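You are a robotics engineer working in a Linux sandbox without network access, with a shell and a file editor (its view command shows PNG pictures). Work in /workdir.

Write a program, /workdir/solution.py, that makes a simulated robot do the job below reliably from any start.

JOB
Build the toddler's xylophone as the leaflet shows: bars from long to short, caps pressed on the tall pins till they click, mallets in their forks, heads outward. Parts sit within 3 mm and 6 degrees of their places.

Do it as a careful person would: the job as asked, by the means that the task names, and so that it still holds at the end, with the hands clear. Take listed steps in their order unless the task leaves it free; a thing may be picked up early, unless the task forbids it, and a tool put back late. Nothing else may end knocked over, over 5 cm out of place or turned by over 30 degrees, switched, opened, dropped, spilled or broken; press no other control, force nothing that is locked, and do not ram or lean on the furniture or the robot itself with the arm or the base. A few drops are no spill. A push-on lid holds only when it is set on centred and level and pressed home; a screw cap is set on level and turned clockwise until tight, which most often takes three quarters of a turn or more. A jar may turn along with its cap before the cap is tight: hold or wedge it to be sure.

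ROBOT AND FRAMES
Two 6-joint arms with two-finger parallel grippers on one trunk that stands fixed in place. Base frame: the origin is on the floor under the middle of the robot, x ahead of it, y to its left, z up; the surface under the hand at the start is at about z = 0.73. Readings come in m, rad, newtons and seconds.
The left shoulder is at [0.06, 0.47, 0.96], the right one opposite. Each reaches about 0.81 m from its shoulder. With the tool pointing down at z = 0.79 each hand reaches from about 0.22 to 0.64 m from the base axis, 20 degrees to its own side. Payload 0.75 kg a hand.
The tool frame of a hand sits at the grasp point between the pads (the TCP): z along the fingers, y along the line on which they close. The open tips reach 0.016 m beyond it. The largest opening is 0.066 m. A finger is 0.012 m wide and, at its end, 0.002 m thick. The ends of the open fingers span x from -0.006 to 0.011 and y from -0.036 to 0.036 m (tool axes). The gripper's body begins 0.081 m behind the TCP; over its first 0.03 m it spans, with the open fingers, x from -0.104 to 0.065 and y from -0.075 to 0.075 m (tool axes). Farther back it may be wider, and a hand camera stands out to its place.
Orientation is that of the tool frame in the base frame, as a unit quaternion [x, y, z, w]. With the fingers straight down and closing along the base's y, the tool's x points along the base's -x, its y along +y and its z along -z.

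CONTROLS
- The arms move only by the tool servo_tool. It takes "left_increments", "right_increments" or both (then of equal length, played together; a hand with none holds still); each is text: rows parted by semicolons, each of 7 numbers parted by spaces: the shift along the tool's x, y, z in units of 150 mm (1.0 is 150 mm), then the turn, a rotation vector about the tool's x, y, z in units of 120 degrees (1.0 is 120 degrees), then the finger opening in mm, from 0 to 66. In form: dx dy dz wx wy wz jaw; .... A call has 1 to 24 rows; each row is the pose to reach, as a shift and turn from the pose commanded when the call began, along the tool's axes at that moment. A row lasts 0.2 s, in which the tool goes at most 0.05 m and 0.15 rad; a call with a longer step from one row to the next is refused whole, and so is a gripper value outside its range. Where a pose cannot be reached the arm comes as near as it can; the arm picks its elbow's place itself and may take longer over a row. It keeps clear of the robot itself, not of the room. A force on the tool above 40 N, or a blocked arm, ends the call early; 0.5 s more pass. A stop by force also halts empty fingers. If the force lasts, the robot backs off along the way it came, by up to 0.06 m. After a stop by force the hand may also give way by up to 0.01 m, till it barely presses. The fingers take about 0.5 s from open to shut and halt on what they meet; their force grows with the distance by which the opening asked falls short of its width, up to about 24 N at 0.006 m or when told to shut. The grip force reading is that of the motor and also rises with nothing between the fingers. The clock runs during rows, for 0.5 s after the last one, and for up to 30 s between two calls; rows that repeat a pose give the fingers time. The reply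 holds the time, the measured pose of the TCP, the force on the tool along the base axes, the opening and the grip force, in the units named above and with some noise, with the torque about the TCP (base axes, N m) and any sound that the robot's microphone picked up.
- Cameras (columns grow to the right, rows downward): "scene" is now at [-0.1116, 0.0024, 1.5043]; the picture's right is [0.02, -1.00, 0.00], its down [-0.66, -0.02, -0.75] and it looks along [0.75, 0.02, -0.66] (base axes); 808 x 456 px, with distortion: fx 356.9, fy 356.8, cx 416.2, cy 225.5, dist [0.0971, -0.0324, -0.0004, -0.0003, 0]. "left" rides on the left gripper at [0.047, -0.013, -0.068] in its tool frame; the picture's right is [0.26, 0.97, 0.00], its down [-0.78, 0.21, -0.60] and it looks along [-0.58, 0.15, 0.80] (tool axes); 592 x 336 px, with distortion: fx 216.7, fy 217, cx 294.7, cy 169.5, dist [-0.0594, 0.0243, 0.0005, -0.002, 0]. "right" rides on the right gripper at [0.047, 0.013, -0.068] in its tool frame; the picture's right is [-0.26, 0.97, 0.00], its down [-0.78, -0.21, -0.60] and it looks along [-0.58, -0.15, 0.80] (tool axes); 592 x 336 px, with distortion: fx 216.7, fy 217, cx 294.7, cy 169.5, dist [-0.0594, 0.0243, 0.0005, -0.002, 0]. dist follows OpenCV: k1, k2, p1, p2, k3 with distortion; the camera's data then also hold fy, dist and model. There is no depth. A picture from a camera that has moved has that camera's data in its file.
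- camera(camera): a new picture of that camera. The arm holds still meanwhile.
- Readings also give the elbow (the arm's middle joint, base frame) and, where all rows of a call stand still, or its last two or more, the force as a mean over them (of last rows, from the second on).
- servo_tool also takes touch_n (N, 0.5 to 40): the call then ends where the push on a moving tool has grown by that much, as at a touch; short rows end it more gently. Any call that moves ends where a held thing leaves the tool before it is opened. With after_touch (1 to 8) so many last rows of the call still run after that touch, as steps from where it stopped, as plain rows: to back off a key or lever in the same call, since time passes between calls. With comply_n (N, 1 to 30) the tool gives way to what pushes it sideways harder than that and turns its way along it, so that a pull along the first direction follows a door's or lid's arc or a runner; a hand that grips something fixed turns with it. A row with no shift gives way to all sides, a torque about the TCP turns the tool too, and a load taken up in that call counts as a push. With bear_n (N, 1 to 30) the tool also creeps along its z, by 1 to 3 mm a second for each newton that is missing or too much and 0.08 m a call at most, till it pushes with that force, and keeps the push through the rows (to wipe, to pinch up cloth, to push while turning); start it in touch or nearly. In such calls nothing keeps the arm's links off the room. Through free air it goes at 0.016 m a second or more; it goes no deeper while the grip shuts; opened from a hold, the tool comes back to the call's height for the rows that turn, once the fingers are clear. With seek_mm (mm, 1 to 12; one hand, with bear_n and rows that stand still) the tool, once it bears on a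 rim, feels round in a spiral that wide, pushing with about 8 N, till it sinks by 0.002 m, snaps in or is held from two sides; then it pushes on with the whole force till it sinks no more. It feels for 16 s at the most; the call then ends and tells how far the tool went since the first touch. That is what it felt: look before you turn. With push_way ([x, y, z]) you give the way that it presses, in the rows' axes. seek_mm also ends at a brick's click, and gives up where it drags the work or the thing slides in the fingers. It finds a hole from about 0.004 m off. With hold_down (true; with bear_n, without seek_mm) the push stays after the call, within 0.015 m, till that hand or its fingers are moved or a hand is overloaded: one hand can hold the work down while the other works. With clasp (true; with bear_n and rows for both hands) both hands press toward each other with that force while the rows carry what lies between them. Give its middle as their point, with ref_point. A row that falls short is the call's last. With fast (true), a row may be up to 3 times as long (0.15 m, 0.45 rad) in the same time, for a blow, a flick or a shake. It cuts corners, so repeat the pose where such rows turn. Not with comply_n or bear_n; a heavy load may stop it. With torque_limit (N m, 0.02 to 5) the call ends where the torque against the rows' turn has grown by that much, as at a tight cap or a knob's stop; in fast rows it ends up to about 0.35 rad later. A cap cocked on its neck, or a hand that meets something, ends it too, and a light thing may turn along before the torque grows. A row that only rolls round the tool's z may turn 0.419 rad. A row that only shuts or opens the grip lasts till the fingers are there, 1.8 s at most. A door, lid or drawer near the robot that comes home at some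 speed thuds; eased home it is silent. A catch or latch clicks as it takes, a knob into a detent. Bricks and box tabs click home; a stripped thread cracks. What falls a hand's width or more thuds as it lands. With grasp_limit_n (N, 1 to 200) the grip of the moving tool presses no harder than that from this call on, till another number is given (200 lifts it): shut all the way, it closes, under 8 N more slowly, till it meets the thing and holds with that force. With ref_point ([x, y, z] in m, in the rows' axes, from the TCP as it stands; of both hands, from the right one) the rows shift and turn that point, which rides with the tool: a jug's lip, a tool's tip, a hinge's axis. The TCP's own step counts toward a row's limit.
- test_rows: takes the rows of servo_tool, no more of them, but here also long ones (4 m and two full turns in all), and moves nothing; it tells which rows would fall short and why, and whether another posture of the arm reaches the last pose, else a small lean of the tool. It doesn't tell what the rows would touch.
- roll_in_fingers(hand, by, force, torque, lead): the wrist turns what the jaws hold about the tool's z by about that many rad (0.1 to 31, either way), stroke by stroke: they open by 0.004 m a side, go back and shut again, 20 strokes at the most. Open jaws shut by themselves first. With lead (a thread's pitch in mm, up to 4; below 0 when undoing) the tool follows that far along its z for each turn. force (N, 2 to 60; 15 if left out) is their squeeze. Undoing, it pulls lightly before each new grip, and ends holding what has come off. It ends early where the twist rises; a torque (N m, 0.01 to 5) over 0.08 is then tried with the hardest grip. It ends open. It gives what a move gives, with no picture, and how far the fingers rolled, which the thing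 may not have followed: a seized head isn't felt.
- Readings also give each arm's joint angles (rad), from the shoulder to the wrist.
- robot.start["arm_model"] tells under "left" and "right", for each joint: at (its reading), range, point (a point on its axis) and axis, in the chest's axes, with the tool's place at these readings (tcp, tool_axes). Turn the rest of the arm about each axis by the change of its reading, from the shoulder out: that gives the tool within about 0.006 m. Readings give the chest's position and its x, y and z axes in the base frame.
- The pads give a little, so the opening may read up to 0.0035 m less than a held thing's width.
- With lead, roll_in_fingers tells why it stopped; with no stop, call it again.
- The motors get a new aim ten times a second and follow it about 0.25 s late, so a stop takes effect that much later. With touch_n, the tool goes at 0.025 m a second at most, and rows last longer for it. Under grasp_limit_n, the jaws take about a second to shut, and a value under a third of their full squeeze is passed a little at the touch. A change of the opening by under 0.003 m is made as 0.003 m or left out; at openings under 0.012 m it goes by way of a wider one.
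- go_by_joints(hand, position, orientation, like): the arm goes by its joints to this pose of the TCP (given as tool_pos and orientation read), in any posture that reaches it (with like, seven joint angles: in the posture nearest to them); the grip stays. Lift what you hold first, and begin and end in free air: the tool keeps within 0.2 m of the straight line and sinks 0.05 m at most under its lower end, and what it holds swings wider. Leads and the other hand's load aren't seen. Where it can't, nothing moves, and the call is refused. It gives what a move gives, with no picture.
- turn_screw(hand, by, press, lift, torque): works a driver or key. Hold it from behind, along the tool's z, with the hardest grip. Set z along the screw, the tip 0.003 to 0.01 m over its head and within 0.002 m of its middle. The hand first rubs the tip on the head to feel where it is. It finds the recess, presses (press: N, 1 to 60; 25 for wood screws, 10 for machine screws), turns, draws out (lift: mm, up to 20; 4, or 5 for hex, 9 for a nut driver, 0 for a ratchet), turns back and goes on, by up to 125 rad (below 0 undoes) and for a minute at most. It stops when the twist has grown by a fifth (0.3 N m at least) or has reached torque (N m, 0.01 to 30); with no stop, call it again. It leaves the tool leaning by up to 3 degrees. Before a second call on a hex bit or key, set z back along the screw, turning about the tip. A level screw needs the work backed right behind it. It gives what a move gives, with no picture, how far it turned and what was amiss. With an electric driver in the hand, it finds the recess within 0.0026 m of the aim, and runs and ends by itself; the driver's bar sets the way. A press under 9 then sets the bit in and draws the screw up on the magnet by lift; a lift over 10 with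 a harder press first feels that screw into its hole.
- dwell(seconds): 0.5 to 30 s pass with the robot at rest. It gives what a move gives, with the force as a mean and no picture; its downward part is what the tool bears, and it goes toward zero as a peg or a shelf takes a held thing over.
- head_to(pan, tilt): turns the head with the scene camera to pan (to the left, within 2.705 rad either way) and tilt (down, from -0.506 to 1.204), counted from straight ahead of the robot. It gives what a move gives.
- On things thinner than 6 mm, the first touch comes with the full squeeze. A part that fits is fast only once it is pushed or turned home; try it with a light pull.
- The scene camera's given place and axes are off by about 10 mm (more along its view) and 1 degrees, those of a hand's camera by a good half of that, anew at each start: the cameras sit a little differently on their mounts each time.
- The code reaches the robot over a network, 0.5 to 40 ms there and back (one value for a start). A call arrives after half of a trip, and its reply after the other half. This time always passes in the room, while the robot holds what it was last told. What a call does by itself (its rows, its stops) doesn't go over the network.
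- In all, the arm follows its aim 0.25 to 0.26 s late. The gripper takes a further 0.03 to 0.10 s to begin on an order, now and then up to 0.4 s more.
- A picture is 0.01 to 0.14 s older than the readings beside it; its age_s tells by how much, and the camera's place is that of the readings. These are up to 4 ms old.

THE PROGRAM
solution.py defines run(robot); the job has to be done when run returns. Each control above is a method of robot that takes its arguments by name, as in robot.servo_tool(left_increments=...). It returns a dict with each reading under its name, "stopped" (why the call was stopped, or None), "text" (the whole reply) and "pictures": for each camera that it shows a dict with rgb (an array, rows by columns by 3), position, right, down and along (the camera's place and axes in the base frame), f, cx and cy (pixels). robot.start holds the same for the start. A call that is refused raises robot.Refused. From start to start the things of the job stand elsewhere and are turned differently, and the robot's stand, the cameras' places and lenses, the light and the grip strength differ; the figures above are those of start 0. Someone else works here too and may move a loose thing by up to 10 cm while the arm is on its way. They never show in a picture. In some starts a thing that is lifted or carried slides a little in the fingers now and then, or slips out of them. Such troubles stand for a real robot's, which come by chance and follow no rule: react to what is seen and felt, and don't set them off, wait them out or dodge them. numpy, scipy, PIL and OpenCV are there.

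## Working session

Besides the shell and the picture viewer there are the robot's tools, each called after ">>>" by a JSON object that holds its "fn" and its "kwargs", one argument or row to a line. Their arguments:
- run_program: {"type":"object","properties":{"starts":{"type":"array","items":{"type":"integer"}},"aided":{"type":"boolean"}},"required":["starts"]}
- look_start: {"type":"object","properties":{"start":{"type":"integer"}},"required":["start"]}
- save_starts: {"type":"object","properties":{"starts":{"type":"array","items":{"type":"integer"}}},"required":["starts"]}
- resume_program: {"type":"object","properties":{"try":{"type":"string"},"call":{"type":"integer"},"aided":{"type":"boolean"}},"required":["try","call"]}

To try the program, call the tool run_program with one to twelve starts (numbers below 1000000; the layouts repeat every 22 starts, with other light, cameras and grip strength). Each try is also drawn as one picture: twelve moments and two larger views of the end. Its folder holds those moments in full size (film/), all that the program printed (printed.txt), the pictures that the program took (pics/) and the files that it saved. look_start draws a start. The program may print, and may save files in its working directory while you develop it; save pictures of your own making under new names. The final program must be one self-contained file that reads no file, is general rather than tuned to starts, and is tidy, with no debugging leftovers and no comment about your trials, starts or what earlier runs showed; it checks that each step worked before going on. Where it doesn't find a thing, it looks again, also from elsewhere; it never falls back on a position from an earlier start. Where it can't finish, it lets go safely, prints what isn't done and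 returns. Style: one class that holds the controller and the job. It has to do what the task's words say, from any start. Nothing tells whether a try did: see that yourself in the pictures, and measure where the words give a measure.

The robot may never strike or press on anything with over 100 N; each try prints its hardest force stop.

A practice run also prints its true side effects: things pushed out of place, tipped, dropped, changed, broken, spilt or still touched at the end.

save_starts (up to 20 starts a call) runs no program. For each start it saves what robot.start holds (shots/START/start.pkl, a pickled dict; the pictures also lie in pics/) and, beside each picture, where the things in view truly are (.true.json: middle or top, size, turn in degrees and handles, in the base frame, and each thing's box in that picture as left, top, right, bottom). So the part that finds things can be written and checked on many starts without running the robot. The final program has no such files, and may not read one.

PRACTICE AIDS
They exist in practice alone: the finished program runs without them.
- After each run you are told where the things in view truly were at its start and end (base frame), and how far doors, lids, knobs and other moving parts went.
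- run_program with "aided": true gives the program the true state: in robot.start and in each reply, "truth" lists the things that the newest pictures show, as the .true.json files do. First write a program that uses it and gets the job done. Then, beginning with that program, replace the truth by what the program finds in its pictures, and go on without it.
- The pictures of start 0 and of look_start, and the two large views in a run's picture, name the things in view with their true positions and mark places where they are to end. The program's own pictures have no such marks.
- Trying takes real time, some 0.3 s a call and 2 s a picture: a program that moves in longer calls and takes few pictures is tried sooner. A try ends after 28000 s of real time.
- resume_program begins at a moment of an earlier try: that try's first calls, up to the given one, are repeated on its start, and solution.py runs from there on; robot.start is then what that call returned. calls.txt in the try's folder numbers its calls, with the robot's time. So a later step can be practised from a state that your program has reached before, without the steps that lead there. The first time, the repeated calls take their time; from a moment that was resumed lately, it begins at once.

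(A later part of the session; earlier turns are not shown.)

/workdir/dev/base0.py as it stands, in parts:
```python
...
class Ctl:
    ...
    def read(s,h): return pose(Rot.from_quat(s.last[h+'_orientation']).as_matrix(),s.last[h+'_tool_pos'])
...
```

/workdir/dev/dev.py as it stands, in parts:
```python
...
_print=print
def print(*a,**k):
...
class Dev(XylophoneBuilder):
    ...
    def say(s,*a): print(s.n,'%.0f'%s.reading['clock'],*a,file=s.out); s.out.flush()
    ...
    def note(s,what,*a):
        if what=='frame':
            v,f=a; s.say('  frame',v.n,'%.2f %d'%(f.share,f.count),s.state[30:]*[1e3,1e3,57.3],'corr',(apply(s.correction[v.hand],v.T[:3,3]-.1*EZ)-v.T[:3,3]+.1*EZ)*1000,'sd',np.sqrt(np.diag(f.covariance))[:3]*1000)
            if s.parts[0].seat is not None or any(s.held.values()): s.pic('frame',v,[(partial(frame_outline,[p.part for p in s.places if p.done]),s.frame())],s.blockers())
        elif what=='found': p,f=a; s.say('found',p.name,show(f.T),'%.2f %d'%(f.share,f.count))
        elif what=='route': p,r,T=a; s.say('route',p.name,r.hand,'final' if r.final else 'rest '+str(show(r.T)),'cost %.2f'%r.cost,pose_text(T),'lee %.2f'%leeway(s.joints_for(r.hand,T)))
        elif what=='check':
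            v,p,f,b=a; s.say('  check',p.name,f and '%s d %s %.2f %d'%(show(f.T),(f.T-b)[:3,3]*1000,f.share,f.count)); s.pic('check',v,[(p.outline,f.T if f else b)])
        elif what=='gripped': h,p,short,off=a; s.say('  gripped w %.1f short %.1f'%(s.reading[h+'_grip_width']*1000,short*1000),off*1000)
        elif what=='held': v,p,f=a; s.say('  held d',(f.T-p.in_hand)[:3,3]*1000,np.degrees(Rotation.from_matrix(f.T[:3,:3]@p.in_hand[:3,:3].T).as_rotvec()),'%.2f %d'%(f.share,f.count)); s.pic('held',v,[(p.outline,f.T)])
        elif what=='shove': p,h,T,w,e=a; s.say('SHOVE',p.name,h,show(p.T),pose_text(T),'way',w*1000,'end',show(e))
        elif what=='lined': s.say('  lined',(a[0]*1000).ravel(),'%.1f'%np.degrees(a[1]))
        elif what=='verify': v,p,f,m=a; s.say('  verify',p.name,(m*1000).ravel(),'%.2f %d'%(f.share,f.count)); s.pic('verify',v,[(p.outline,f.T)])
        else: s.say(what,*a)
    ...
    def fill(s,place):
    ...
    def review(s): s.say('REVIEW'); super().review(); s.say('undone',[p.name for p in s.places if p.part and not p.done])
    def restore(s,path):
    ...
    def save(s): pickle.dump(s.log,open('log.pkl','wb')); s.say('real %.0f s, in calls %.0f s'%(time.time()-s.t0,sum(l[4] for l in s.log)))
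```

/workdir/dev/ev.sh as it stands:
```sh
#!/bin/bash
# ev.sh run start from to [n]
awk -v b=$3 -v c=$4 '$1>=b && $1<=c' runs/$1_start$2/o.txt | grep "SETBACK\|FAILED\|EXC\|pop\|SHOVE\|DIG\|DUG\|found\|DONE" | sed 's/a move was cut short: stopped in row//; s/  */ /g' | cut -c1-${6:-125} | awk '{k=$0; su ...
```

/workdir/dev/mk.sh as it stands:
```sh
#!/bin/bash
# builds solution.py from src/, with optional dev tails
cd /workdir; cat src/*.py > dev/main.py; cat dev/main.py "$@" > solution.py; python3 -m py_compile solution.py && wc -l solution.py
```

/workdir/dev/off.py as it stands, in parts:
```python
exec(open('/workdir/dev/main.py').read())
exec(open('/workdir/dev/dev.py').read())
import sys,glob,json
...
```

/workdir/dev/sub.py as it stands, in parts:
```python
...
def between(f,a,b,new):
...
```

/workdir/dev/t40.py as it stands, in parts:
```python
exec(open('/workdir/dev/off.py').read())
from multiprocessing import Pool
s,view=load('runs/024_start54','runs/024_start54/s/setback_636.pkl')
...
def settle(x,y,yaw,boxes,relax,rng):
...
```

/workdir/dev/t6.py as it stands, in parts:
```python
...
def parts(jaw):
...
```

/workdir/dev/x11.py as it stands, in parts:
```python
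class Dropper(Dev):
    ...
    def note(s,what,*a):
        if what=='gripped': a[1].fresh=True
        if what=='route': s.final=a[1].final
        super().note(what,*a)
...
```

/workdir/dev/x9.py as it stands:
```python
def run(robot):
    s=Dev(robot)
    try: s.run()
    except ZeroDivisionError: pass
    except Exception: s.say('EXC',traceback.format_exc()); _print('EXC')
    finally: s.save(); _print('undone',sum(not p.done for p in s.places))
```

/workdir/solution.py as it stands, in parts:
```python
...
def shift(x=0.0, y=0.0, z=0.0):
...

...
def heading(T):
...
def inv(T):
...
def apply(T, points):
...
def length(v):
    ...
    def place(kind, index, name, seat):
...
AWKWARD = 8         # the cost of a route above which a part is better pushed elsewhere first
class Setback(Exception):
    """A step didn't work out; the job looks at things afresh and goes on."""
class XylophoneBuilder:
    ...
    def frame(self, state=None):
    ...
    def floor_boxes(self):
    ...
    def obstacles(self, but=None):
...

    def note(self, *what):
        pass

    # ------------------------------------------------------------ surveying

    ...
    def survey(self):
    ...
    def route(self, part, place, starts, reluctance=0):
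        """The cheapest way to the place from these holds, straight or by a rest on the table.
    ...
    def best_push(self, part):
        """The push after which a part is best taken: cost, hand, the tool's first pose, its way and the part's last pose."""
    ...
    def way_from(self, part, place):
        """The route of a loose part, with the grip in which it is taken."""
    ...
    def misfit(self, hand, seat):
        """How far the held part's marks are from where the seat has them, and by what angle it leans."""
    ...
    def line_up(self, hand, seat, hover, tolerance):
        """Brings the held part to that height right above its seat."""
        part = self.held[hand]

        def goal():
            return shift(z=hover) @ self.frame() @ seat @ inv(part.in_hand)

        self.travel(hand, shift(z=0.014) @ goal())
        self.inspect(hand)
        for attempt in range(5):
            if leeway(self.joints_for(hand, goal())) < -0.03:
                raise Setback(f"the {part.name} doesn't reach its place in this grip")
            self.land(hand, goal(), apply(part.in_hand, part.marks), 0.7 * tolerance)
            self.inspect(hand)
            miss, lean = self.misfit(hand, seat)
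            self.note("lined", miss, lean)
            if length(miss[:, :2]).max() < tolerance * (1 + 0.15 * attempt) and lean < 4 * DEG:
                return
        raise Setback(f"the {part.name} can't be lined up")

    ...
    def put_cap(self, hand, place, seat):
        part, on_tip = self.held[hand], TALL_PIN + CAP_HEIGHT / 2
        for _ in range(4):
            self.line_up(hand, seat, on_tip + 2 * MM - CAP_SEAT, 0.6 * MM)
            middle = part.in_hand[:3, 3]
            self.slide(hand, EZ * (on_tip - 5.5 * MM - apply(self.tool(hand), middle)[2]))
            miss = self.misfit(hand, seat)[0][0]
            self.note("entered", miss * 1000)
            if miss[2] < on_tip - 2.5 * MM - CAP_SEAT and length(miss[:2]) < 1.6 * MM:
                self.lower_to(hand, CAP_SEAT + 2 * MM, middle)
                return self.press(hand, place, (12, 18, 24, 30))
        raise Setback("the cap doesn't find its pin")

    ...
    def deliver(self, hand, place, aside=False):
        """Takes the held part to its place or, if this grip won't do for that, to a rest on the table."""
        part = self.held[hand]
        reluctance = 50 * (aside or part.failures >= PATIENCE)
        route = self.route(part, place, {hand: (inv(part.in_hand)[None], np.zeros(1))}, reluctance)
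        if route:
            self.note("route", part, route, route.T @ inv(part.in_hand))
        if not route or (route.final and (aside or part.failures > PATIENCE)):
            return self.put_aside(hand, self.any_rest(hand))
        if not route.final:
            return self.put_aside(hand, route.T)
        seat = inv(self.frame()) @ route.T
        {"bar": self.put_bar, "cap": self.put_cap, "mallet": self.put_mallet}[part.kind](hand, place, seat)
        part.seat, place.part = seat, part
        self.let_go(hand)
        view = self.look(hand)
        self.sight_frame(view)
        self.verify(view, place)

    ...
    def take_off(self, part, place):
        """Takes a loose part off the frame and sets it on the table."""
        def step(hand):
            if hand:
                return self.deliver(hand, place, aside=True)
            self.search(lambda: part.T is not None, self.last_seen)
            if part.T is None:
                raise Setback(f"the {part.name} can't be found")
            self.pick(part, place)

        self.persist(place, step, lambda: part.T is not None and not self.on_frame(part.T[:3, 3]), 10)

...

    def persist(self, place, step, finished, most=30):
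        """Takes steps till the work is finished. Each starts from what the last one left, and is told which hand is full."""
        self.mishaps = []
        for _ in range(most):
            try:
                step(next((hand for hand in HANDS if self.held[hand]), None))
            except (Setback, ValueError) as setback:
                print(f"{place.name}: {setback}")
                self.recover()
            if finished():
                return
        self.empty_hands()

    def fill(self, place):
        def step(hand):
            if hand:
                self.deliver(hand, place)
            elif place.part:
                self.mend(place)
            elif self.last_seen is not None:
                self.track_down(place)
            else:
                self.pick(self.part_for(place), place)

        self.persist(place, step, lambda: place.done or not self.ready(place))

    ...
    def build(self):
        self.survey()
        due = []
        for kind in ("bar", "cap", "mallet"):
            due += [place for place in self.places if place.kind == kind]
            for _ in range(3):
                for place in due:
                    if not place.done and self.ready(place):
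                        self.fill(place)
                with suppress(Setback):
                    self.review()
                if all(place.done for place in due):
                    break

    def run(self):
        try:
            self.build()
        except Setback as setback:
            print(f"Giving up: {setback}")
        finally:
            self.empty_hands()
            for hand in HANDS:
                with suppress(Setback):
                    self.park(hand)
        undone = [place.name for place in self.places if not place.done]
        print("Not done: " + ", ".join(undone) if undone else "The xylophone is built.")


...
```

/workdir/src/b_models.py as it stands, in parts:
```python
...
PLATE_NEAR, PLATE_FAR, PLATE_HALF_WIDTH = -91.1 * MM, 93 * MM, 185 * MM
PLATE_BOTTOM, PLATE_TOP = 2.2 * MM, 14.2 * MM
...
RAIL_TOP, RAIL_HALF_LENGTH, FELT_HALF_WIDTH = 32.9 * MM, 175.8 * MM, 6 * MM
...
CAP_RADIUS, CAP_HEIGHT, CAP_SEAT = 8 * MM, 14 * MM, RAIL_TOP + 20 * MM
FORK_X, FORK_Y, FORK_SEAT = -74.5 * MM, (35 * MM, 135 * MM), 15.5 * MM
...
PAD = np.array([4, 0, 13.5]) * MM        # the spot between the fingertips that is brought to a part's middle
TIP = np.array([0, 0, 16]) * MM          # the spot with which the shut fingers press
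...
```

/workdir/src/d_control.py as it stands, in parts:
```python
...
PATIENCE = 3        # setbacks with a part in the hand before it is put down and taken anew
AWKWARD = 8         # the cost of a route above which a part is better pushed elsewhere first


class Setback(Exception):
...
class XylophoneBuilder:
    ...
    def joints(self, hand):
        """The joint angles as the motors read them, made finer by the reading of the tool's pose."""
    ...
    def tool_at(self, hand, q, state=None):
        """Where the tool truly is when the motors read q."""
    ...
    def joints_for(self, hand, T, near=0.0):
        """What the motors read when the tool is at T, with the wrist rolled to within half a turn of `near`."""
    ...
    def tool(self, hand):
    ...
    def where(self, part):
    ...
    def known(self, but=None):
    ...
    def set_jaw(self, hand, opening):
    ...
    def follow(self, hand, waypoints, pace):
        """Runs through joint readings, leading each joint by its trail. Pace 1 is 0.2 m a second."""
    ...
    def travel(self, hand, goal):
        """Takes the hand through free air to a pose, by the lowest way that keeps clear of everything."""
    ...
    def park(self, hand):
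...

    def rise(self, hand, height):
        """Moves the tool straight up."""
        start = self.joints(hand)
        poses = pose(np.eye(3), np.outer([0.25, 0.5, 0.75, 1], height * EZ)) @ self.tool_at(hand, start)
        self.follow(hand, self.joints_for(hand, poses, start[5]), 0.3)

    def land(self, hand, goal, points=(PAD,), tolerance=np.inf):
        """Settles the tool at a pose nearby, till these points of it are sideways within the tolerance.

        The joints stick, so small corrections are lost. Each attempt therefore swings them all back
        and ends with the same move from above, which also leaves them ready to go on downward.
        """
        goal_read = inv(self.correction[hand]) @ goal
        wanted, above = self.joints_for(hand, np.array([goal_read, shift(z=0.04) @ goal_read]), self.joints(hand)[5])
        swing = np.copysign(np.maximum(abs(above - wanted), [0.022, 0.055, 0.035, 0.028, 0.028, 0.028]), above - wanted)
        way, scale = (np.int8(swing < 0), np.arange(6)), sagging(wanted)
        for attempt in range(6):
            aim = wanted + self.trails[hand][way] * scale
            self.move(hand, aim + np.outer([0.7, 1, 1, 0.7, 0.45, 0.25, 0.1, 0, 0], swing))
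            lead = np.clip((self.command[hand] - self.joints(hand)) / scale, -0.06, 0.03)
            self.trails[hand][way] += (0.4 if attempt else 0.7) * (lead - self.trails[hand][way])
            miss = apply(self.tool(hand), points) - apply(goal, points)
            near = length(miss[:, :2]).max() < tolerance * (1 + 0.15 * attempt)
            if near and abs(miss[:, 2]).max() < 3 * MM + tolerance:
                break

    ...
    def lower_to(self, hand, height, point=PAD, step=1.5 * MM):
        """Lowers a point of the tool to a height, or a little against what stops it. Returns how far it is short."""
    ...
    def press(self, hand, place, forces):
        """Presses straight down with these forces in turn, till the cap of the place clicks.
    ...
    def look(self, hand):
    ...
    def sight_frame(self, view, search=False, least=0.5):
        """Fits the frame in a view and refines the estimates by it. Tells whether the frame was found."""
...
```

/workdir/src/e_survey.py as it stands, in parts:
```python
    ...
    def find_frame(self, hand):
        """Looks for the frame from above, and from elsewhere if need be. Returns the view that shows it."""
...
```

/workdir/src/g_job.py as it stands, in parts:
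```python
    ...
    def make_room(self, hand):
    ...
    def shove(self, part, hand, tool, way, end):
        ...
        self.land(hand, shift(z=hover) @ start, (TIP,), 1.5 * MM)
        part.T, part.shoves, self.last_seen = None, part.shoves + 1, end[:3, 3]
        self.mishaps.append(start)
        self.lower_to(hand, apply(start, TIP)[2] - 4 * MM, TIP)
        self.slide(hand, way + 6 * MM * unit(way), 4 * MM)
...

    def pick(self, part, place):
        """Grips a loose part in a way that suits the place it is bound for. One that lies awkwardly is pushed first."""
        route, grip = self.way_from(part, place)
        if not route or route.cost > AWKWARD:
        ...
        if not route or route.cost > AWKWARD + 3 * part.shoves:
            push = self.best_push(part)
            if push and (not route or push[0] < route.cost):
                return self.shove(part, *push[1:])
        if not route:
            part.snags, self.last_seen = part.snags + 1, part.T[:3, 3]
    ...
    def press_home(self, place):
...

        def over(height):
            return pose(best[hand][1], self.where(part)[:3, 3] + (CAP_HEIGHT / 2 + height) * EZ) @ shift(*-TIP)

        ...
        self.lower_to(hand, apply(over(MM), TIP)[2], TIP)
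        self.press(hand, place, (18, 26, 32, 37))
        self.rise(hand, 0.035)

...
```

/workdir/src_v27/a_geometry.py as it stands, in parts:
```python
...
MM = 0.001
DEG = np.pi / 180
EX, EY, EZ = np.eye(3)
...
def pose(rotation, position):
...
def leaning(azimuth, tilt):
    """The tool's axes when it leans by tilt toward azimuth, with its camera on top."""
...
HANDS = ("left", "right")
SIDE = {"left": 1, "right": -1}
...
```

```bash
cd /workdir; python3 - <<'EOF'
import sys; sys.path.insert(0,'/workdir/dev'); from sub import *
sub('H','''    def persist(self, place, step, finished, most=30):''','''    def persist(self, name, step, finished, most=30):''')
sub('H','''print(f"{place.name}: {setback}")''','''print(f"{name}: {setback}")''')
sub('H','''self.persist(place, step, lambda: part.T is not None''','''self.persist(place.name, step, lambda: part.T is not None''')
sub('H','''self.persist(place, step, lambda: place.done''','''self.persist(place.name, step, lambda: place.done''')
sub('H','''        self.survey()
        due = []
''','''        self.persist("the survey", lambda hand: self.survey(), self.known, 3)
        if not self.known():
            raise Setback("the things can't be found")
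        due = []
''')
sub('H','''        except Setback as setback:
            print(f"Giving up''','''        except (Setback, ValueError) as setback:
            print(f"Giving up''')
sub('G','''        miss, lean = self.misfit(hand, seat)
        self.note("lined", miss, lean)
        if length(miss[:, :2]).max() > 2.2''','''        miss = self.misfit(hand, seat)[0]
        self.note("lined", miss, 0)
        if length(miss[:, :2]).max() > 2.2''')
sub('G','''            miss, lean = self.misfit(hand, seat)
            self.note("lined", miss, lean)
            drift = miss.mean(0) @ self.frame()[:3, 1]
''','''            self.note("lined", *self.misfit(hand, seat))
            drift = self.misfit(hand, seat)[0].mean(0) @ self.frame()[:3, 1]
''')
sub('G','''        if route:
            self.note("route", part, route, route.T @ inv(part.in_hand))
''','''        self.note("route", part, route, route and route.T @ inv(part.in_hand))
''')
sub('dev/dev.py',"elif what=='route': p,r,T=a;","elif what=='route' and a[1] is None: s.say('no route')\n        elif what=='route': p,r,T=a;")
sub('dev/x11.py',"s.final=a[1].final","s.final=a[1] and a[1].final")
EOF
cat > dev/final.sh <<'EOF'
#!/bin/bash
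# builds the clean solution.py from src/
cd /workdir; cat src/*.py | grep -v '^ *self\.note(' | python3 -c "
import sys; s=sys.stdin.read(); a='\n    def note(self, *what):\n        pass\n'; assert a in s; s=s.replace(a,''); assert 'note' not in s; sys.stdout.write(s)" > solution.py; python3 -m py_compile solution.py && wc -l solution.py; awk 'length>120{print NR": "length}' solution.py
EOF
chmod +x dev/final.sh; dev/final.sh; dev/mk.sh dev/dev.py dev/x9.py
cat > dev/t48.py <<'EOF'
exec(open('/workdir/dev/t40.py').read().split('def job')[0])
def job(i):
    rng=np.random.default_rng(i); part=s.parts[16] if s.parts[16].T[0,3]<.6 else s.parts[17]; place=s.places[16]
    F=s.frame(); boxes=[b for b in s.obstacles(part)+s.floor_boxes()]
    for _ in range(100):
        y=rng.uniform(0.08,.21); x,y=F[:2,3]+[rng.uniform(.10,.135),y]
        T=settle(x,y,np.pi/2+rng.normal()*.15,boxes,40,rng)
        if T[2,3]<.02 and abs(T[2,0])<.15: break
    part.T=T; part.shoves=0; s.mishaps=[]; t=time.time(); keep=T
    txt='%d %s yaw %.0f pitch %.0f: '%(i,apply(inv(F),T[:3,3])*1000,np.degrees(heading(T)),np.degrees(np.arcsin(T[2,0])))
    for k in range(5):
        r,g=s.way_from(part,place); txt+=' %.1f'%r.cost if r else ' NONE'
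        if r and r.cost<=AWKWARD+3*k: txt+=' OK'; break
        p=s.best_push(part)
        if not(p and (not r or p[0]<r.cost)): txt+=' OK' if r else ' STUCK'; break
        txt+=' push %.1f %s'%(p[0],p[3][:2]*1000); part.T=p[4]
    part.T=shift(.5,0,0)
    return txt+' %.1fs'%(time.time()-t)
if __name__=='__main__':
    with Pool(os.cpu_count()) as P:
        R=P.map(job,range(int(sys.argv[1])),1)
    for r in R:
        if 'push' in r or 'STUCK' in r: _print(r)
    _print(len(R),'ok',sum('OK' in r for r in R),'stuck',sum('STUCK' in r for r in R))
EOF
timeout 570 python3 dev/t48.py 50
```

```text
2119 solution.py
2211 solution.py
0 [125.  174.6  13.5] yaw 105 pitch -6:  NONE STUCK 0.2s
1 [132.4 147.3  13.7] yaw 93 pitch 3:  NONE STUCK 1.9s
2 [124.5 116.8  13.7] yaw 92 pitch 3:  NONE STUCK 1.7s
3 [119.8  89.9  13.7] yaw 90 pitch 3:  NONE STUCK 2.3s
6 [127.8 153.9  13.7] yaw 82 pitch 3:  NONE STUCK 2.0s
8 [133.8 123.3  13.7] yaw 78 pitch 3:  NONE STUCK 1.5s
9 [128.4 163.5  13.5] yaw 104 pitch -7:  NONE STUCK 0.2s
11 [121.5  97.9  13.7] yaw 96 pitch 3:  NONE STUCK 1.5s
12 [128.9 118.7  13.7] yaw 92 pitch 3:  NONE STUCK 1.9s
14 [122.  120.9  13.7] yaw 92 pitch 3:  NONE STUCK 1.7s
16 [128.7 151.8  13.7] yaw 95 pitch 3:  NONE STUCK 1.7s
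17 [121.8 130.8  13.7] yaw 95 pitch 3:  NONE STUCK 1.4s
18 [124.3 132.7  13.7] yaw 96 pitch 3:  NONE STUCK 1.6s
19 [131.6 135.4  13.7] yaw 94 pitch 3:  NONE STUCK 1.6s
20 [124.2 108.6  13.7] yaw 96 pitch 3:  NONE STUCK 1.4s
22 [122.  126.7  13.7] yaw 97 pitch 3:  NONE STUCK 1.4s
23 [124.2 172.8  13.7] yaw 91 pitch 3:  NONE push 10.2 [ 17.8 -31.3] NONE STUCK 4.0s
24 [126.5 115.4  13.7] yaw 90 pitch 3:  NONE STUCK 2.0s
25 [123.3  99.3  13.7] yaw 95 pitch 3:  NONE STUCK 1.4s
26 [128.1 154.8  13.7] yaw 94 pitch 3:  NONE STUCK 1.8s
27 [129.6 158.2  13.7] yaw 94 pitch 3:  NONE STUCK 1.7s
29 [117.2  87.2  13.7] yaw 89 pitch 3:  NONE STUCK 2.5s
30 [124.  110.1  13.7] yaw 95 pitch 3:  NONE STUCK 1.4s
31 [127.6 144.4  13.7] yaw 82 pitch 3:  NONE STUCK 2.0s
32 [126.4 101.1  13.7] yaw 81 pitch 3:  NONE STUCK 2.5s
33 [123.1 126.1  13.7] yaw 96 pitch 3:  NONE STUCK 1.4s
34 [120.5  85.1  13.5] yaw 108 pitch -7:  NONE STUCK 0.2s
35 [121.7 125.7  13.7] yaw 99 pitch 3:  NONE STUCK 1.1s
36 [125.  106.6  13.7] yaw 91 pitch 3:  NONE STUCK 1.5s
37 [128.6 170.7  13.7] yaw 82 pitch 3:  NONE push 10.0 [ -0.2 -30. ] NONE STUCK 3.4s
38 [117.3 186.3  13.7] yaw 99 pitch 3:  9.9 push 2.2 [-25.2  44.3] 1.5 OK 8.2s
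39 [127.8 160.   13.7] yaw 92 pitch 3:  NONE STUCK 1.5s
40 [124.5 175.8  13.7] yaw 87 pitch 3:  11.4 push 4.0 [30.  -0.2] 3.7 OK 8.1s
42 [117.7 177.9  13.7] yaw 94 pitch 3:  10.2 push 9.5 [ -0.2 -30. ] NONE STUCK 8.6s
44 [121.8  97.4  13.7] yaw 94 pitch 3:  NONE STUCK 1.5s
45 [127.5 156.2  13.7] yaw 84 pitch 3:  NONE STUCK 1.6s
46 [125.8 100.9  13.7] yaw 92 pitch 3:  NONE STUCK 1.6s
48 [124.3 131.6  13.7] yaw 89 pitch 3:  NONE STUCK 1.7s
49 [120.  127.9  13.7] yaw 92 pitch 3:  NONE STUCK 1.7s
50 ok 13 stuck 37
```

```bash
cd /workdir; sed -e 's/    part.T=T; part.shoves=0;/    s.state[30]-=float(os.environ["D"]); part.T=T; part.shoves=0;/' -e 's/    part.T=shift(.5,0,0)/    part.T=shift(.5,0,0); s.state[30]+=float(os.environ["D"])/' dev/t48.py > dev/t49.py; D=0.035 timeout 570 python3 dev/t49.py 50; cat dev/x8.py
```

```text
2 [124.5 116.8  13.7] yaw 92 pitch 3:  NONE push 9.9 [-18.2 -31.1] NONE push 11.5 [ -0.2 -30. ] NONE STUCK 9.4s
3 [119.8  89.9  13.7] yaw 90 pitch 3:  NONE push 12.3 [-15.2 -25.9] NONE push 8.5 [-0.3 46. ] NONE push 11.9 [-30.8 -52.6] NONE push 8.4 [-0.3 46. ] NONE STUCK 20.0s
8 [133.8 123.3  13.7] yaw 78 pitch 3:  NONE push 10.4 [-18.2 -31.1] NONE push 10.5 [-15.2 -25.9] NONE push 11.7 [-15.2 -25.9] NONE STUCK 15.5s
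11 [121.5  97.9  13.7] yaw 96 pitch 3:  NONE push 10.8 [-18.2 -31.1] NONE push 11.5 [-23.2 -39.7] NONE push 8.4 [-5.  45.7] NONE STUCK 13.0s
12 [128.9 118.7  13.7] yaw 92 pitch 3:  NONE push 10.2 [-23.2 -39.7] NONE push 10.5 [-18.2 -31.1] NONE push 11.7 [-23.2 -39.7] NONE push 7.7 [-1.2 46. ] NONE push 8.9 [-1.2 46. ] 17.1s
14 [122.  120.9  13.7] yaw 92 pitch 3:  NONE push 9.5 [-18.2 -31.1] NONE push 11.9 [-18.2 -31.1] NONE STUCK 9.1s
17 [121.8 130.8  13.7] yaw 95 pitch 3:  NONE push 5.5 [ 0.3 51. ] 3.0 OK 3.5s
18 [124.3 132.7  13.7] yaw 96 pitch 3:  NONE push 5.1 [ 0.3 51. ] 2.5 OK 3.3s
19 [131.6 135.4  13.7] yaw 94 pitch 3:  NONE push 6.9 [ 0.3 51. ] 2.4 OK 2.9s
20 [124.2 108.6  13.7] yaw 96 pitch 3:  NONE push 10.3 [-18.2 -31.1] NONE push 11.4 [-30.8 -52.6] NONE push 7.6 [-6.6 60.6] NONE STUCK 12.2s
22 [122.  126.7  13.7] yaw 97 pitch 3:  NONE push 6.0 [ 0.3 51. ] 3.4 OK 2.9s
24 [126.5 115.4  13.7] yaw 90 pitch 3:  NONE push 10.2 [-18.2 -31.1] NONE push 11.0 [-18.2 -31.1] NONE push 8.9 [-0.2 46. ] NONE STUCK 13.0s
25 [123.3  99.3  13.7] yaw 95 pitch 3:  NONE push 10.9 [-18.2 -31.1] NONE push 11.6 [-18.2 -31.1] NONE push 8.4 [-4.3 45.8] NONE STUCK 11.8s
29 [117.2  87.2  13.7] yaw 89 pitch 3:  NONE push 11.5 [-18.2 -31.1] NONE push 7.9 [ 1.5 61. ] NONE STUCK 9.9s
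30 [124.  110.1  13.7] yaw 95 pitch 3:  NONE push 10.2 [-18.2 -31.1] NONE push 11.5 [-30.8 -52.6] NONE push 7.5 [-5.8 60.7] NONE STUCK 12.7s
31 [127.6 144.4  13.7] yaw 82 pitch 3:  NONE push 4.7 [25.8 44. ] 5.2 OK 4.1s
32 [126.4 101.1  13.7] yaw 81 pitch 3:  NONE push 11.2 [-18.2 -31.1] NONE STUCK 6.6s
33 [123.1 126.1  13.7] yaw 96 pitch 3:  NONE push 6.0 [ 0.3 51. ] 3.2 OK 3.3s
34 [120.5  85.1  13.5] yaw 108 pitch -7:  NONE STUCK 0.1s
35 [121.7 125.7  13.7] yaw 99 pitch 3:  NONE push 6.3 [ 0.3 51. ] 3.7 OK 3.0s
36 [125.  106.6  13.7] yaw 91 pitch 3:  NONE push 10.6 [-18.2 -31.1] NONE push 11.7 [-18.2 -31.1] NONE push 8.2 [-0.7 46. ] NONE STUCK 14.0s
44 [121.8  97.4  13.7] yaw 94 pitch 3:  NONE push 10.9 [-18.2 -31.1] NONE push 11.6 [-23.2 -39.7] NONE push 7.8 [-4.6 60.8] NONE STUCK 13.7s
46 [125.8 100.9  13.7] yaw 92 pitch 3:  NONE push 11.1 [-18.2 -31.1] NONE STUCK 5.8s
48 [124.3 131.6  13.7] yaw 89 pitch 3:  NONE push 5.5 [ 0.3 51. ] 2.9 OK 3.9s
49 [120.  127.9  13.7] yaw 92 pitch 3:  NONE push 5.9 [ 0.3 51. ] 3.5 OK 4.6s
50 ok 34 stuck 15
def run(robot):
    s=Dev(robot)
    try:
        s.restore('/workdir/runs/014_start0/cap_362.pkl')
        for place in s.places[8:]:
            if place.name=='the left mallet': s.snapshot('caps')
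            s.fill(place); s.say('DONE' if place.done else 'FAILED',place.name)
            if not place.done: break
        s.review(); s.say([p.name for p in s.places if not p.done])
        for h in HANDS: s.park(h)
    finally: s.save()
```

```bash
cd /workdir; ls runs/027_start85/pics | head -8; f=$(ls runs/027_start85/pics/*left.png | sed -n 4p); python3 -c "
import cv2,sys
im=cv2.imread('$f'); print(im.shape); cv2.imwrite('v/a.png',cv2.resize(im,None,fx=2,fy=2,interpolation=cv2.INTER_CUBIC))"; ls runs/026_start76/s | tr '\n' ' '; grep -n 'DROP' runs/026_start76/o.txt | tail -2; dev/ev.sh 026 76 720 770; dev/ev.sh 026 75 625 670
```

```text
000_left.json
000_left.png
000_right.json
000_right.png
000_scene.json
000_scene.png
006_left.json
006_left.png
(336, 592, 3)
fill_116.pkl fill_169.pkl fill_222.pkl fill_260.pkl fill_301.pkl fill_326.pkl fill_372.pkl fill_39.pkl fill_397.pkl fill_425.pkl fill_460.pkl fill_487.pkl fill_551.pkl fill_586.pkl fill_610.pkl fill_657.pkl fill_698.pkl fill_92.pkl setback_128.pkl setback_183.pkl setback_430.pkl setback_500.pkl setback_623.pkl setback_673.pkl setback_711.pkl setback_733.pkl setback_735.pkl setback_738.pkl setback_741.pkl setback_743.pkl setback_745.pkl setback_748.pkl setback_750.pkl setback_753.pkl setback_755.pkl setback_757.pkl setback_759.pkl setback_761.pkl 454:671 1101 SETBACK DROP mallet row 2 of 10 at [ 80.7 151.4 103.8]
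478:709 1169 SETBACK DROP mallet row 5 of 11 at [ -34.2 -164.5  115.3]
731 1213 found mallet [ 621.1 -187.6 10.8 -2.2 -2. -94. ] 0.96 109
733 1216 SETBACK no hand can take the mallet there
761 1265 FAILED the right mallet
638 1033 SETBACK DROP mallet row 3 of 10 at [ 30.6 150. 111.6]
643 1042 found mallet [630.5 190.8 14.6 -0. -0. -2.3] 0.71 41
645 1045 SETBACK the mallet isn't as it was
647 1047 found mallet [630.3 190.8 14.7 -0. -0. -2.9] 0.71 32
650 1055 SETBACK the mallet isn't as it was
653 1062 found mallet [630.1 190.5 15.2 0. 0. -2.1] 0.66 45
655 1065 SETBACK the mallet isn't as it was
659 1070 found mallet [630.3 190.6 14.8 -0. 0. -3. ] 0.69 31
661 1074 SETBACK the mallet isn't as it was
663 1078 found mallet [631.5 191.9 12.5 -0.1 -2.4 -2.9] 0.64 44
665 1081 SETBACK the mallet isn't as it was
667 1084 found mallet [630.2 190.7 14.5 -0. -0. -2.8] 0.66 31
670 1092 SETBACK the mallet isn't as it was
```

View /workdir/v/a.png

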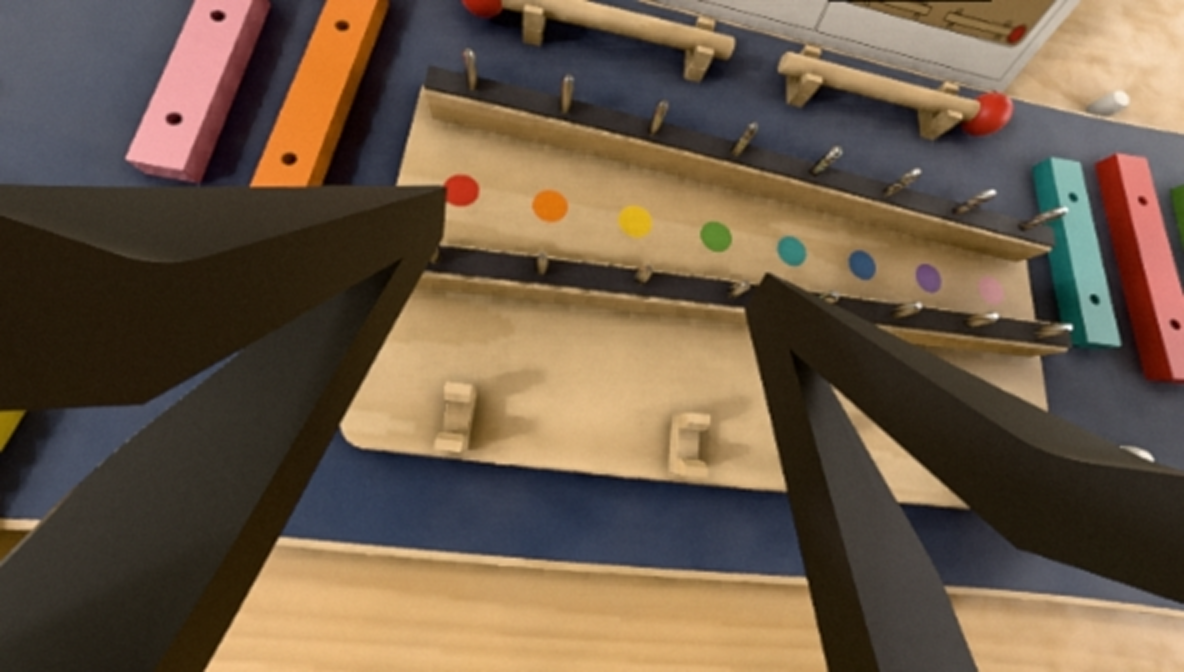

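```bash
cd /workdir; python3 - <<'EOF'
import sys; sys.path.insert(0,'/workdir/dev'); from sub import *
between('D','    def rise(self, hand, height):','    def land(','''    def glide(self, hand, way):
        """Moves the tool slowly along a straight way."""
        start = self.joints(hand)
        poses = pose(np.eye(3), np.outer([0.25, 0.5, 0.75, 1], way)) @ self.tool_at(hand, start)
        self.follow(hand, self.joints_for(hand, poses, start[5]), 0.3)

    def rise(self, hand, height):
        self.glide(hand, height * EZ)

''')
sub('D','''AWKWARD = 8         # the cost of a route above which a part is better pushed elsewhere first
''','''AWKWARD = 8         # the cost of a route above which a part is better pushed elsewhere first
FRAME_DRAW = 0.035  # how far the frame may be drawn toward the robot, once, to get at a part behind it
''')
sub('D','''        self.last_seen = None
''','''        self.last_seen = None
        self.frame_drawn = False
''')
sub('G','''    def pick(self, part, place):
        """Grips a loose part in a way that suits the place it is bound for. One that lies awkwardly is pushed first."""
''','''    def hover_over_frame(self, hand, grip, point):
        """Brings a point of the empty hand a little above where it is in a pose that is given in the frame's axes."""
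        self.make_room(hand)
        self.travel(hand, shift(z=17 * MM) @ self.frame() @ grip)
        for tolerance in (np.inf, 0.8 * MM):
            if not self.sight_frame(self.look(hand)):
                self.find_frame(hand)
                raise Setback("the frame isn't where it was")
            self.land(hand, self.frame() @ grip, (point,), tolerance)

    def hemmed_in(self, part):
        """Tells whether a loose part lies close behind the frame, under the ends of the bars."""
        x, y, z = (inv(self.frame()) @ part.T)[:3, 3]
        return PLATE_FAR - 0.015 < x < PLATE_FAR + 0.05 and abs(y) < PLATE_HALF_WIDTH + 0.03 and z < RAIL_TOP

    def draw_frame(self, hand):
        """Draws the frame toward the robot by the inner fork on that hand's side."""
        fork = pose(leaning(0, 30 * DEG), [FORK_X, SIDE[hand] * FORK_Y[0], PLATE_TOP + 7 * MM]) @ shift(*-PAD)
        self.jaw[hand] = 24 * MM
        self.hover_over_frame(hand, shift(z=0.025) @ fork, PAD)
        if self.lower_to(hand, apply(fork, PAD)[2], step=2.5 * MM) > 4 * MM:
            raise Setback("the fingers don't get down round the fork")
        before, self.frame_drawn = apply(self.tool(hand), PAD), True
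        try:
            self.set_jaw(hand, 0)
            self.glide(hand, -FRAME_DRAW * EX)
        finally:
            self.state[self.FRAME_STATE][:2] += (apply(self.tool(hand), PAD) - before)[:2]
            self.doubt[self.FRAME_STATE, self.FRAME_STATE] += np.diag(self.FRAME_DOUBT / 3) ** 2
            self.set_jaw(hand, 24 * MM)
        self.rise(hand, 0.035)
        self.find_frame(hand)

    def pick(self, part, place):
        """Grips a loose part in a way that suits its place. For one that lies awkwardly, room is made first."""
''')
sub('G','''            push = self.best_push(part)
''','''            push = self.best_push(part)
            if self.hemmed_in(part) and not self.frame_drawn and not (push and push[0] < AWKWARD):
                return self.draw_frame("left" if place.seat[1, 3] > 0 else "right")
''')
between('G','        def over(height):','        self.press(hand, place, (18, 26','''        on_top = inv(self.frame()) @ pose(best[hand][1], apply(self.where(part), CAP_HEIGHT / 2 * EZ)) @ shift(*-TIP)
        self.jaw[hand] = 0
        self.hover_over_frame(hand, shift(z=8 * MM) @ on_top, TIP)
        self.lower_to(hand, apply(on_top, TIP)[2] + MM, TIP)
''')
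EOF
sed -n '/def press_home/,/def verify/p' src/g_job.py; grep -n 'part.seat' src/*.py | cut -c1-150; grep -n '' runs/026_start76/calls.txt | sed -n '709,713p' | cut -c1-150
```

```text
    def press_home(self, place):
        """Presses a cap that sits on its pin with the shut fingertips."""
        part, best = place.part, {}
        for hand in HANDS:
            costs, tools = self.holds(hand, part, self.where(part), part.grips, True, self.surroundings(part))
            best[hand] = costs.min(), tools[costs.argmin()][:3, :3]
        hand = min(HANDS, key=lambda hand: best[hand][0])

        on_top = inv(self.frame()) @ pose(best[hand][1], apply(self.where(part), CAP_HEIGHT / 2 * EZ)) @ shift(*-TIP)
        self.jaw[hand] = 0
        self.hover_over_frame(hand, shift(z=8 * MM) @ on_top, TIP)
        self.lower_to(hand, apply(on_top, TIP)[2] + MM, TIP)
        self.press(hand, place, (18, 26, 32, 37))
        self.rise(hand, 0.035)

    def verify(self, view, place):
src/b_models.py:155:    rows = [carried(part.outline(apply(inv(part.seat), eye)), part.seat)[::2] for part in seated]
src/d_control.py:87:        return part.T if part.seat is None else self.frame() @ part.seat
src/d_control.py:324:        seated = [part for part in self.parts if part.seat is not None]
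src/d_control.py:326:        riding = frame_boxes() + [b for part in seated for b in moved(part.seat, part.boxes)]
src/e_survey.py:122:                      + [b for place in self.places if place.done for b in moved(place.part.seat, place.part.boxes)])
src/g_job.py:17:        part.seat, part.T = None, fit and fit.T
src/g_job.py:298:        part.seat, place.part = seat, part
src/g_job.py:330:            part.seat = inv(self.frame()) @ flat(*fit.T[:2, 3], BAR_SEAT, heading(fit.T))
src/h_run.py:6:                if part.kind == place.kind and part.index in (None, place.index) and part.seat is None]
src/h_run.py:55:            part.T, part.seat, bar.part, bar.done = there, None, None, False
src/h_run.py:91:        part.T, part.seat, place.part = seen, None, None
709:709 1168.8 s servo_tool
710:710 1169.7 s servo_tool
711:711 1171.4 s servo_tool
712:712 1172.1 s go_by_joints
713:713 1177.5 s servo_tool
```

```bash
cd /workdir; python3 - <<'EOF'
import sys; sys.path.insert(0,'/workdir/dev'); from sub import *
sub('G','''        hand = min(HANDS, key=lambda hand: best[hand][0])

        on_top''','''        hand = min(HANDS, key=lambda hand: best[hand][0])
        on_top''')
EOF
cat > dev/x12.py <<'EOF'
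class Res(Dev):
    def draw_frame(s,h): s.say('DRAW',h); super().draw_frame(h); s.say('DRAWN',s.state[30:]*[1e3,1e3,57.3])
def run(robot):
    s=Res(robot)
    try:
        s.restore(open('/workdir/dev/snap.txt').read().strip()); s.fails=0; s.most=1
        for place in s.places:
            if not place.done: s.fill(place)
            if STOP and place.name==STOP: break
        s.review()
        for h in HANDS: s.park(h)
    except ZeroDivisionError: pass
    except Exception: s.say('EXC',traceback.format_exc()); _print('EXC')
    finally: s.save(); _print('undone',sum(not p.done for p in s.places))
STOP=None
EOF
echo /workdir/runs/026_start76/s/setback_711.pkl > dev/snap.txt; sed -i "s#open('/workdir/dev/snap.txt').read().strip()#SNAP#" dev/x12.py; echo "SNAP='$(cat dev/snap.txt)'" > dev/snap.py; dev/mk.sh dev/dev.py dev/x12.py dev/snap.py; ls runs/026_start75/s | grep setback | tr '\n' ' '; ls runs/026_start74/s | grep setback | tr '\n' ' '; ls runs/026_start79/s | grep setback | tr '\n' ' '; grep DROP runs/026_start7[49]/o.txt
```

```text
2252 solution.py
setback_188.pkl setback_223.pkl setback_310.pkl setback_352.pkl setback_640.pkl setback_645.pkl setback_650.pkl setback_655.pkl setback_657.pkl setback_661.pkl setback_665.pkl setback_670.pkl setback_675.pkl setback_679.pkl setback_683.pkl setback_688.pkl setback_693.pkl setback_697.pkl setback_701.pkl setback_120.pkl setback_126.pkl setback_130.pkl setback_132.pkl setback_218.pkl setback_523.pkl setback_638.pkl setback_645.pkl setback_647.pkl setback_651.pkl setback_654.pkl setback_660.pkl setback_663.pkl setback_667.pkl setback_672.pkl setback_677.pkl setback_683.pkl setback_686.pkl setback_689.pkl setback_693.pkl setback_699.pkl setback_111.pkl setback_126.pkl setback_128.pkl setback_131.pkl setback_134.pkl setback_136.pkl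 setback_138.pkl setback_140.pkl setback_142.pkl setback_144.pkl setback_147.pkl setback_150.pkl setback_154.pkl setback_156.pkl setback_98.pkl runs/026_start74/o.txt:118 193 SETBACK DROP yellow bar row 10 of 15 at [ 25.5  79.1 137. ]
runs/026_start74/o.txt:216 359 SETBACK DROP teal bar row 4 of 10 at [ 29.1 -78.2 126.3]
runs/026_start74/o.txt:521 852 SETBACK DROP cap row 15 of 24 at [  19.2 -272.1   63.7]
runs/026_start74/o.txt:636 1037 SETBACK DROP mallet row 4 of 10 at [-28.7 165.1 114.6]
runs/026_start79/o.txt:109 184 SETBACK DROP orange bar row 6 of 9 at [ 34.  108.8  80.3]
```

>>> {"fn": "resume_program", "kwargs": {
  "try": "026_start76",
  "call": 711
}}

```text
start 76: the program ran to its end; ended at 1259 s after 47 calls; force stops 0; side effects: none; picture: runs/028_start76/film.png
truly, at the start (base frame, m): xylophone frame middle [0.521, -0.035, 0.766], turned -90.0 degrees; red tone bar middle [0.595, -0.326, 0.744], turned -88.0 degrees; orange tone bar middle [0.381, 0.247, 0.744], turned 8.0 degrees; yellow tone bar middle [0.62, 0.382, 0.744], turned -69.0 degrees; green tone bar middle [0.373, -0.244, 0.742], turned 9.0 degrees; teal tone bar middle [0.414, -0.391, 0.744], turned 55.0 degrees; blue tone bar middle [0.595, 0.256, 0.744], turned 101.0 degrees; purple tone bar middle [0.546, -0.509, 0.741], turned 80.0 degrees; pink tone bar middle [0.49, 0.402, 0.744], turned -179.0 degrees; xylophone mallet middle [0.676, 0.063, 0.755], turned 90.0 degrees; xylophone mallet middle [0.676, -0.133, 0.755], turned -90.0 degrees; pin cap middle [0.369, 0.149, 0.737], turned -96.0 degrees; pin cap middle [0.707, -0.29, 0.746], turned 35.0 degrees; pin cap middle [0.382, 0.101, 0.746], turned 94.0 degrees; pin cap middle [0.496, -0.402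, 0.746], turned -169.0 degrees; pin cap middle [0.734, 0.253, 0.737], turned -72.0 degrees
truly, at the end (base frame, m): xylophone frame middle [0.524, -0.036, 0.766], turned -90.0 degrees; red tone bar middle [0.551, 0.118, 0.778], turned -90.0 degrees; orange tone bar middle [0.551, 0.074, 0.778], turned 90.0 degrees; yellow tone bar middle [0.552, 0.03, 0.778], turned 90.0 degrees; green tone bar middle [0.552, -0.015, 0.778], turned -90.0 degrees; teal tone bar middle [0.552, -0.059, 0.778], turned 91.0 degrees; blue tone bar middle [0.553, -0.102, 0.778], turned 91.0 degrees; purple tone bar middle [0.554, -0.146, 0.778], turned 91.0 degrees; pink tone bar middle [0.552, -0.19, 0.778], turned 89.0 degrees; xylophone mallet middle [0.444, 0.061, 0.769], turned 90.0 degrees; xylophone mallet middle [0.444, -0.135, 0.769], turned -90.0 degrees; pin cap middle [0.591, 0.03, 0.792], turned -123.0 degrees; pin cap middle [0.589, -0.058, 0.792], turned 67.0 degrees; pin cap middle [0.59, -0.014, 0.792], turned 84.0 degrees; pin cap middle [0.585, -0.146, 0.792], turned 115.0 degrees; pin cap middle [0.593, 0.074, 0.792], turned -133.0 degrees
undone 0
```

```bash
cd /workdir; grep -v '  frame\|verify' runs/028_start76/o.txt | cut -c1-170 | head -50; sed -n '640p' runs/026_start75/calls.txt; sed -n '638p' runs/026_start74/calls.txt;  echo "SNAP='/workdir/runs/026_start75/s/setback_640.pkl'" > dev/snap.py; dev/mk.sh dev/dev.py dev/x12.py dev/snap.py
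```

```text
715 1178 found mallet [ 658.1 -186.1   12.5   -2.2   -2.4  -83.4] 0.91 128
717 1181   check mallet [ 656.7 -185.9   10.5   -1.7   -1.9  -83.3] d [-1.4  0.3 -2. ] 0.93 94
717 1181 SHOVE mallet right [ 656.7 -185.9   11.2   -1.7   -1.9  -83.3] [ 652.5 -154.8   32.3] az 60 tilt 35 xz 0.57 way [ -0.6 -61.    0. ] end [ 656.4 -220.9   13.    -
720 1191   check mallet [ 657.  -188.4   12.4   -1.4   -1.6  -83.3] d [ 0.3 -2.5  1.2] 1.00 86
728 1210 found mallet [ 644.  -235.2   13.3   -0.    -0.   -84.8] 0.90 129
728 1210 route mallet right final cost 1.69 [ 641.5 -243.2   19.3] az 68 tilt 32 xz 0.52 lee 0.18
731 1216   check mallet [ 642.8 -234.6   12.    -0.    -0.1  -86.1] d [-1.1  0.6 -1.3] 0.93 101
734 1221   check mallet [ 642.7 -235.    12.    -0.6   -0.6  -86.3] d [-0.1 -0.4  0. ] 0.90 96
736 1224   gripped w 23.0 short -1.1 [-1.9 -0.   0.7]
737 1226 route mallet right final cost 0.00 [ 444.5 -213.8   34.7] az 82 tilt 29 xz 0.47 lee 0.32
739 1229   held d [ 0.6  0.2 -1.2] [ 0.6 -2.8 -2.9] 0.97 67
743 1236   held d [ 0.1  0.2 -0.2] [-0.4 -1.2 -0.3] 0.93 66
743 1236   lined [ 0.3 -0.  15.2  0.3  0.  17.7] 1.5
745 1239   held d [-0.1  0.  -0. ] [-0.1 -0.1  0. ] 0.99 70
745 1239   lined [-0.1 -0.8 -1.2 -0.2 -0.7  1.3] 1.4
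748 1242 DONE the right mallet
748 1242 REVIEW
757 1257 undone []
758 1259 real 79 s, in calls 72 s
640 1036.2 s servo_tool
638 1039.9 s servo_tool
2252 solution.py
```

>>> {"fn": "resume_program", "kwargs": {
  "try": "026_start75",
  "call": 640
}}

```text
start 75: the program ran to its end; ended at 1259 s after 119 calls; force stops 0; side effects: none; picture: runs/029_start75/film.png
truly, at the start (base frame, m): xylophone frame middle [0.521, 0.015, 0.766], turned -90.0 degrees; red tone bar middle [0.445, -0.366, 0.744], turned 136.0 degrees; orange tone bar middle [0.595, 0.25, 0.744], turned -93.0 degrees; yellow tone bar middle [0.672, 0.446, 0.744], turned 68.0 degrees; green tone bar middle [0.595, -0.332, 0.744], turned -91.0 degrees; teal tone bar middle [0.595, -0.22, 0.744], turned -88.0 degrees; blue tone bar middle [0.427, 0.357, 0.744], turned -3.0 degrees; purple tone bar middle [0.602, -0.412, 0.744], turned -107.0 degrees; pink tone bar middle [0.542, 0.348, 0.744], turned 38.0 degrees; xylophone mallet middle [0.676, 0.113, 0.755], turned 90.0 degrees; xylophone mallet middle [0.676, -0.083, 0.755], turned -90.0 degrees; pin cap middle [0.386, 0.271, 0.746], turned -8.0 degrees; pin cap middle [0.706, -0.23, 0.746], turned 170.0 degrees; pin cap middle [0.68, 0.341, 0.746], turned 0.0 degrees; pin cap middle [0.697, -0.265, 0.746], turned -98.0 degrees; pin cap middle [0.575, 0.462, 0.746], turned 30.0 degrees
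truly, at the end (base frame, m): xylophone frame middle [0.497, 0.023, 0.766], turned -89.0 degrees; red tone bar middle [0.522, 0.177, 0.778], turned -89.0 degrees; orange tone bar middle [0.523, 0.134, 0.778], turned -89.0 degrees; yellow tone bar middle [0.524, 0.089, 0.778], turned 91.0 degrees; green tone bar middle [0.525, 0.046, 0.778], turned -89.0 degrees; teal tone bar middle [0.526, 0.001, 0.778], turned -89.0 degrees; blue tone bar middle [0.528, -0.042, 0.778], turned 90.0 degrees; purple tone bar middle [0.528, -0.086, 0.778], turned -89.0 degrees; pink tone bar middle [0.53, -0.13, 0.778], turned 91.0 degrees; xylophone mallet middle [0.416, 0.119, 0.769], turned 91.0 degrees; xylophone mallet middle [0.42, -0.077, 0.769], turned -89.0 degrees; pin cap middle [0.563, 0.047, 0.792], turned 57.0 degrees; pin cap middle [0.561, -0.041, 0.792], turned -130.0 degrees; pin cap middle [0.564, 0.091, 0.792], turned 16.0 degrees; pin cap middle [0.561, -0.085, 0.792], turned -118.0 degrees; pin cap middle [0.566, 0.179, 0.792], turned -17.0 degrees
undone 0
```

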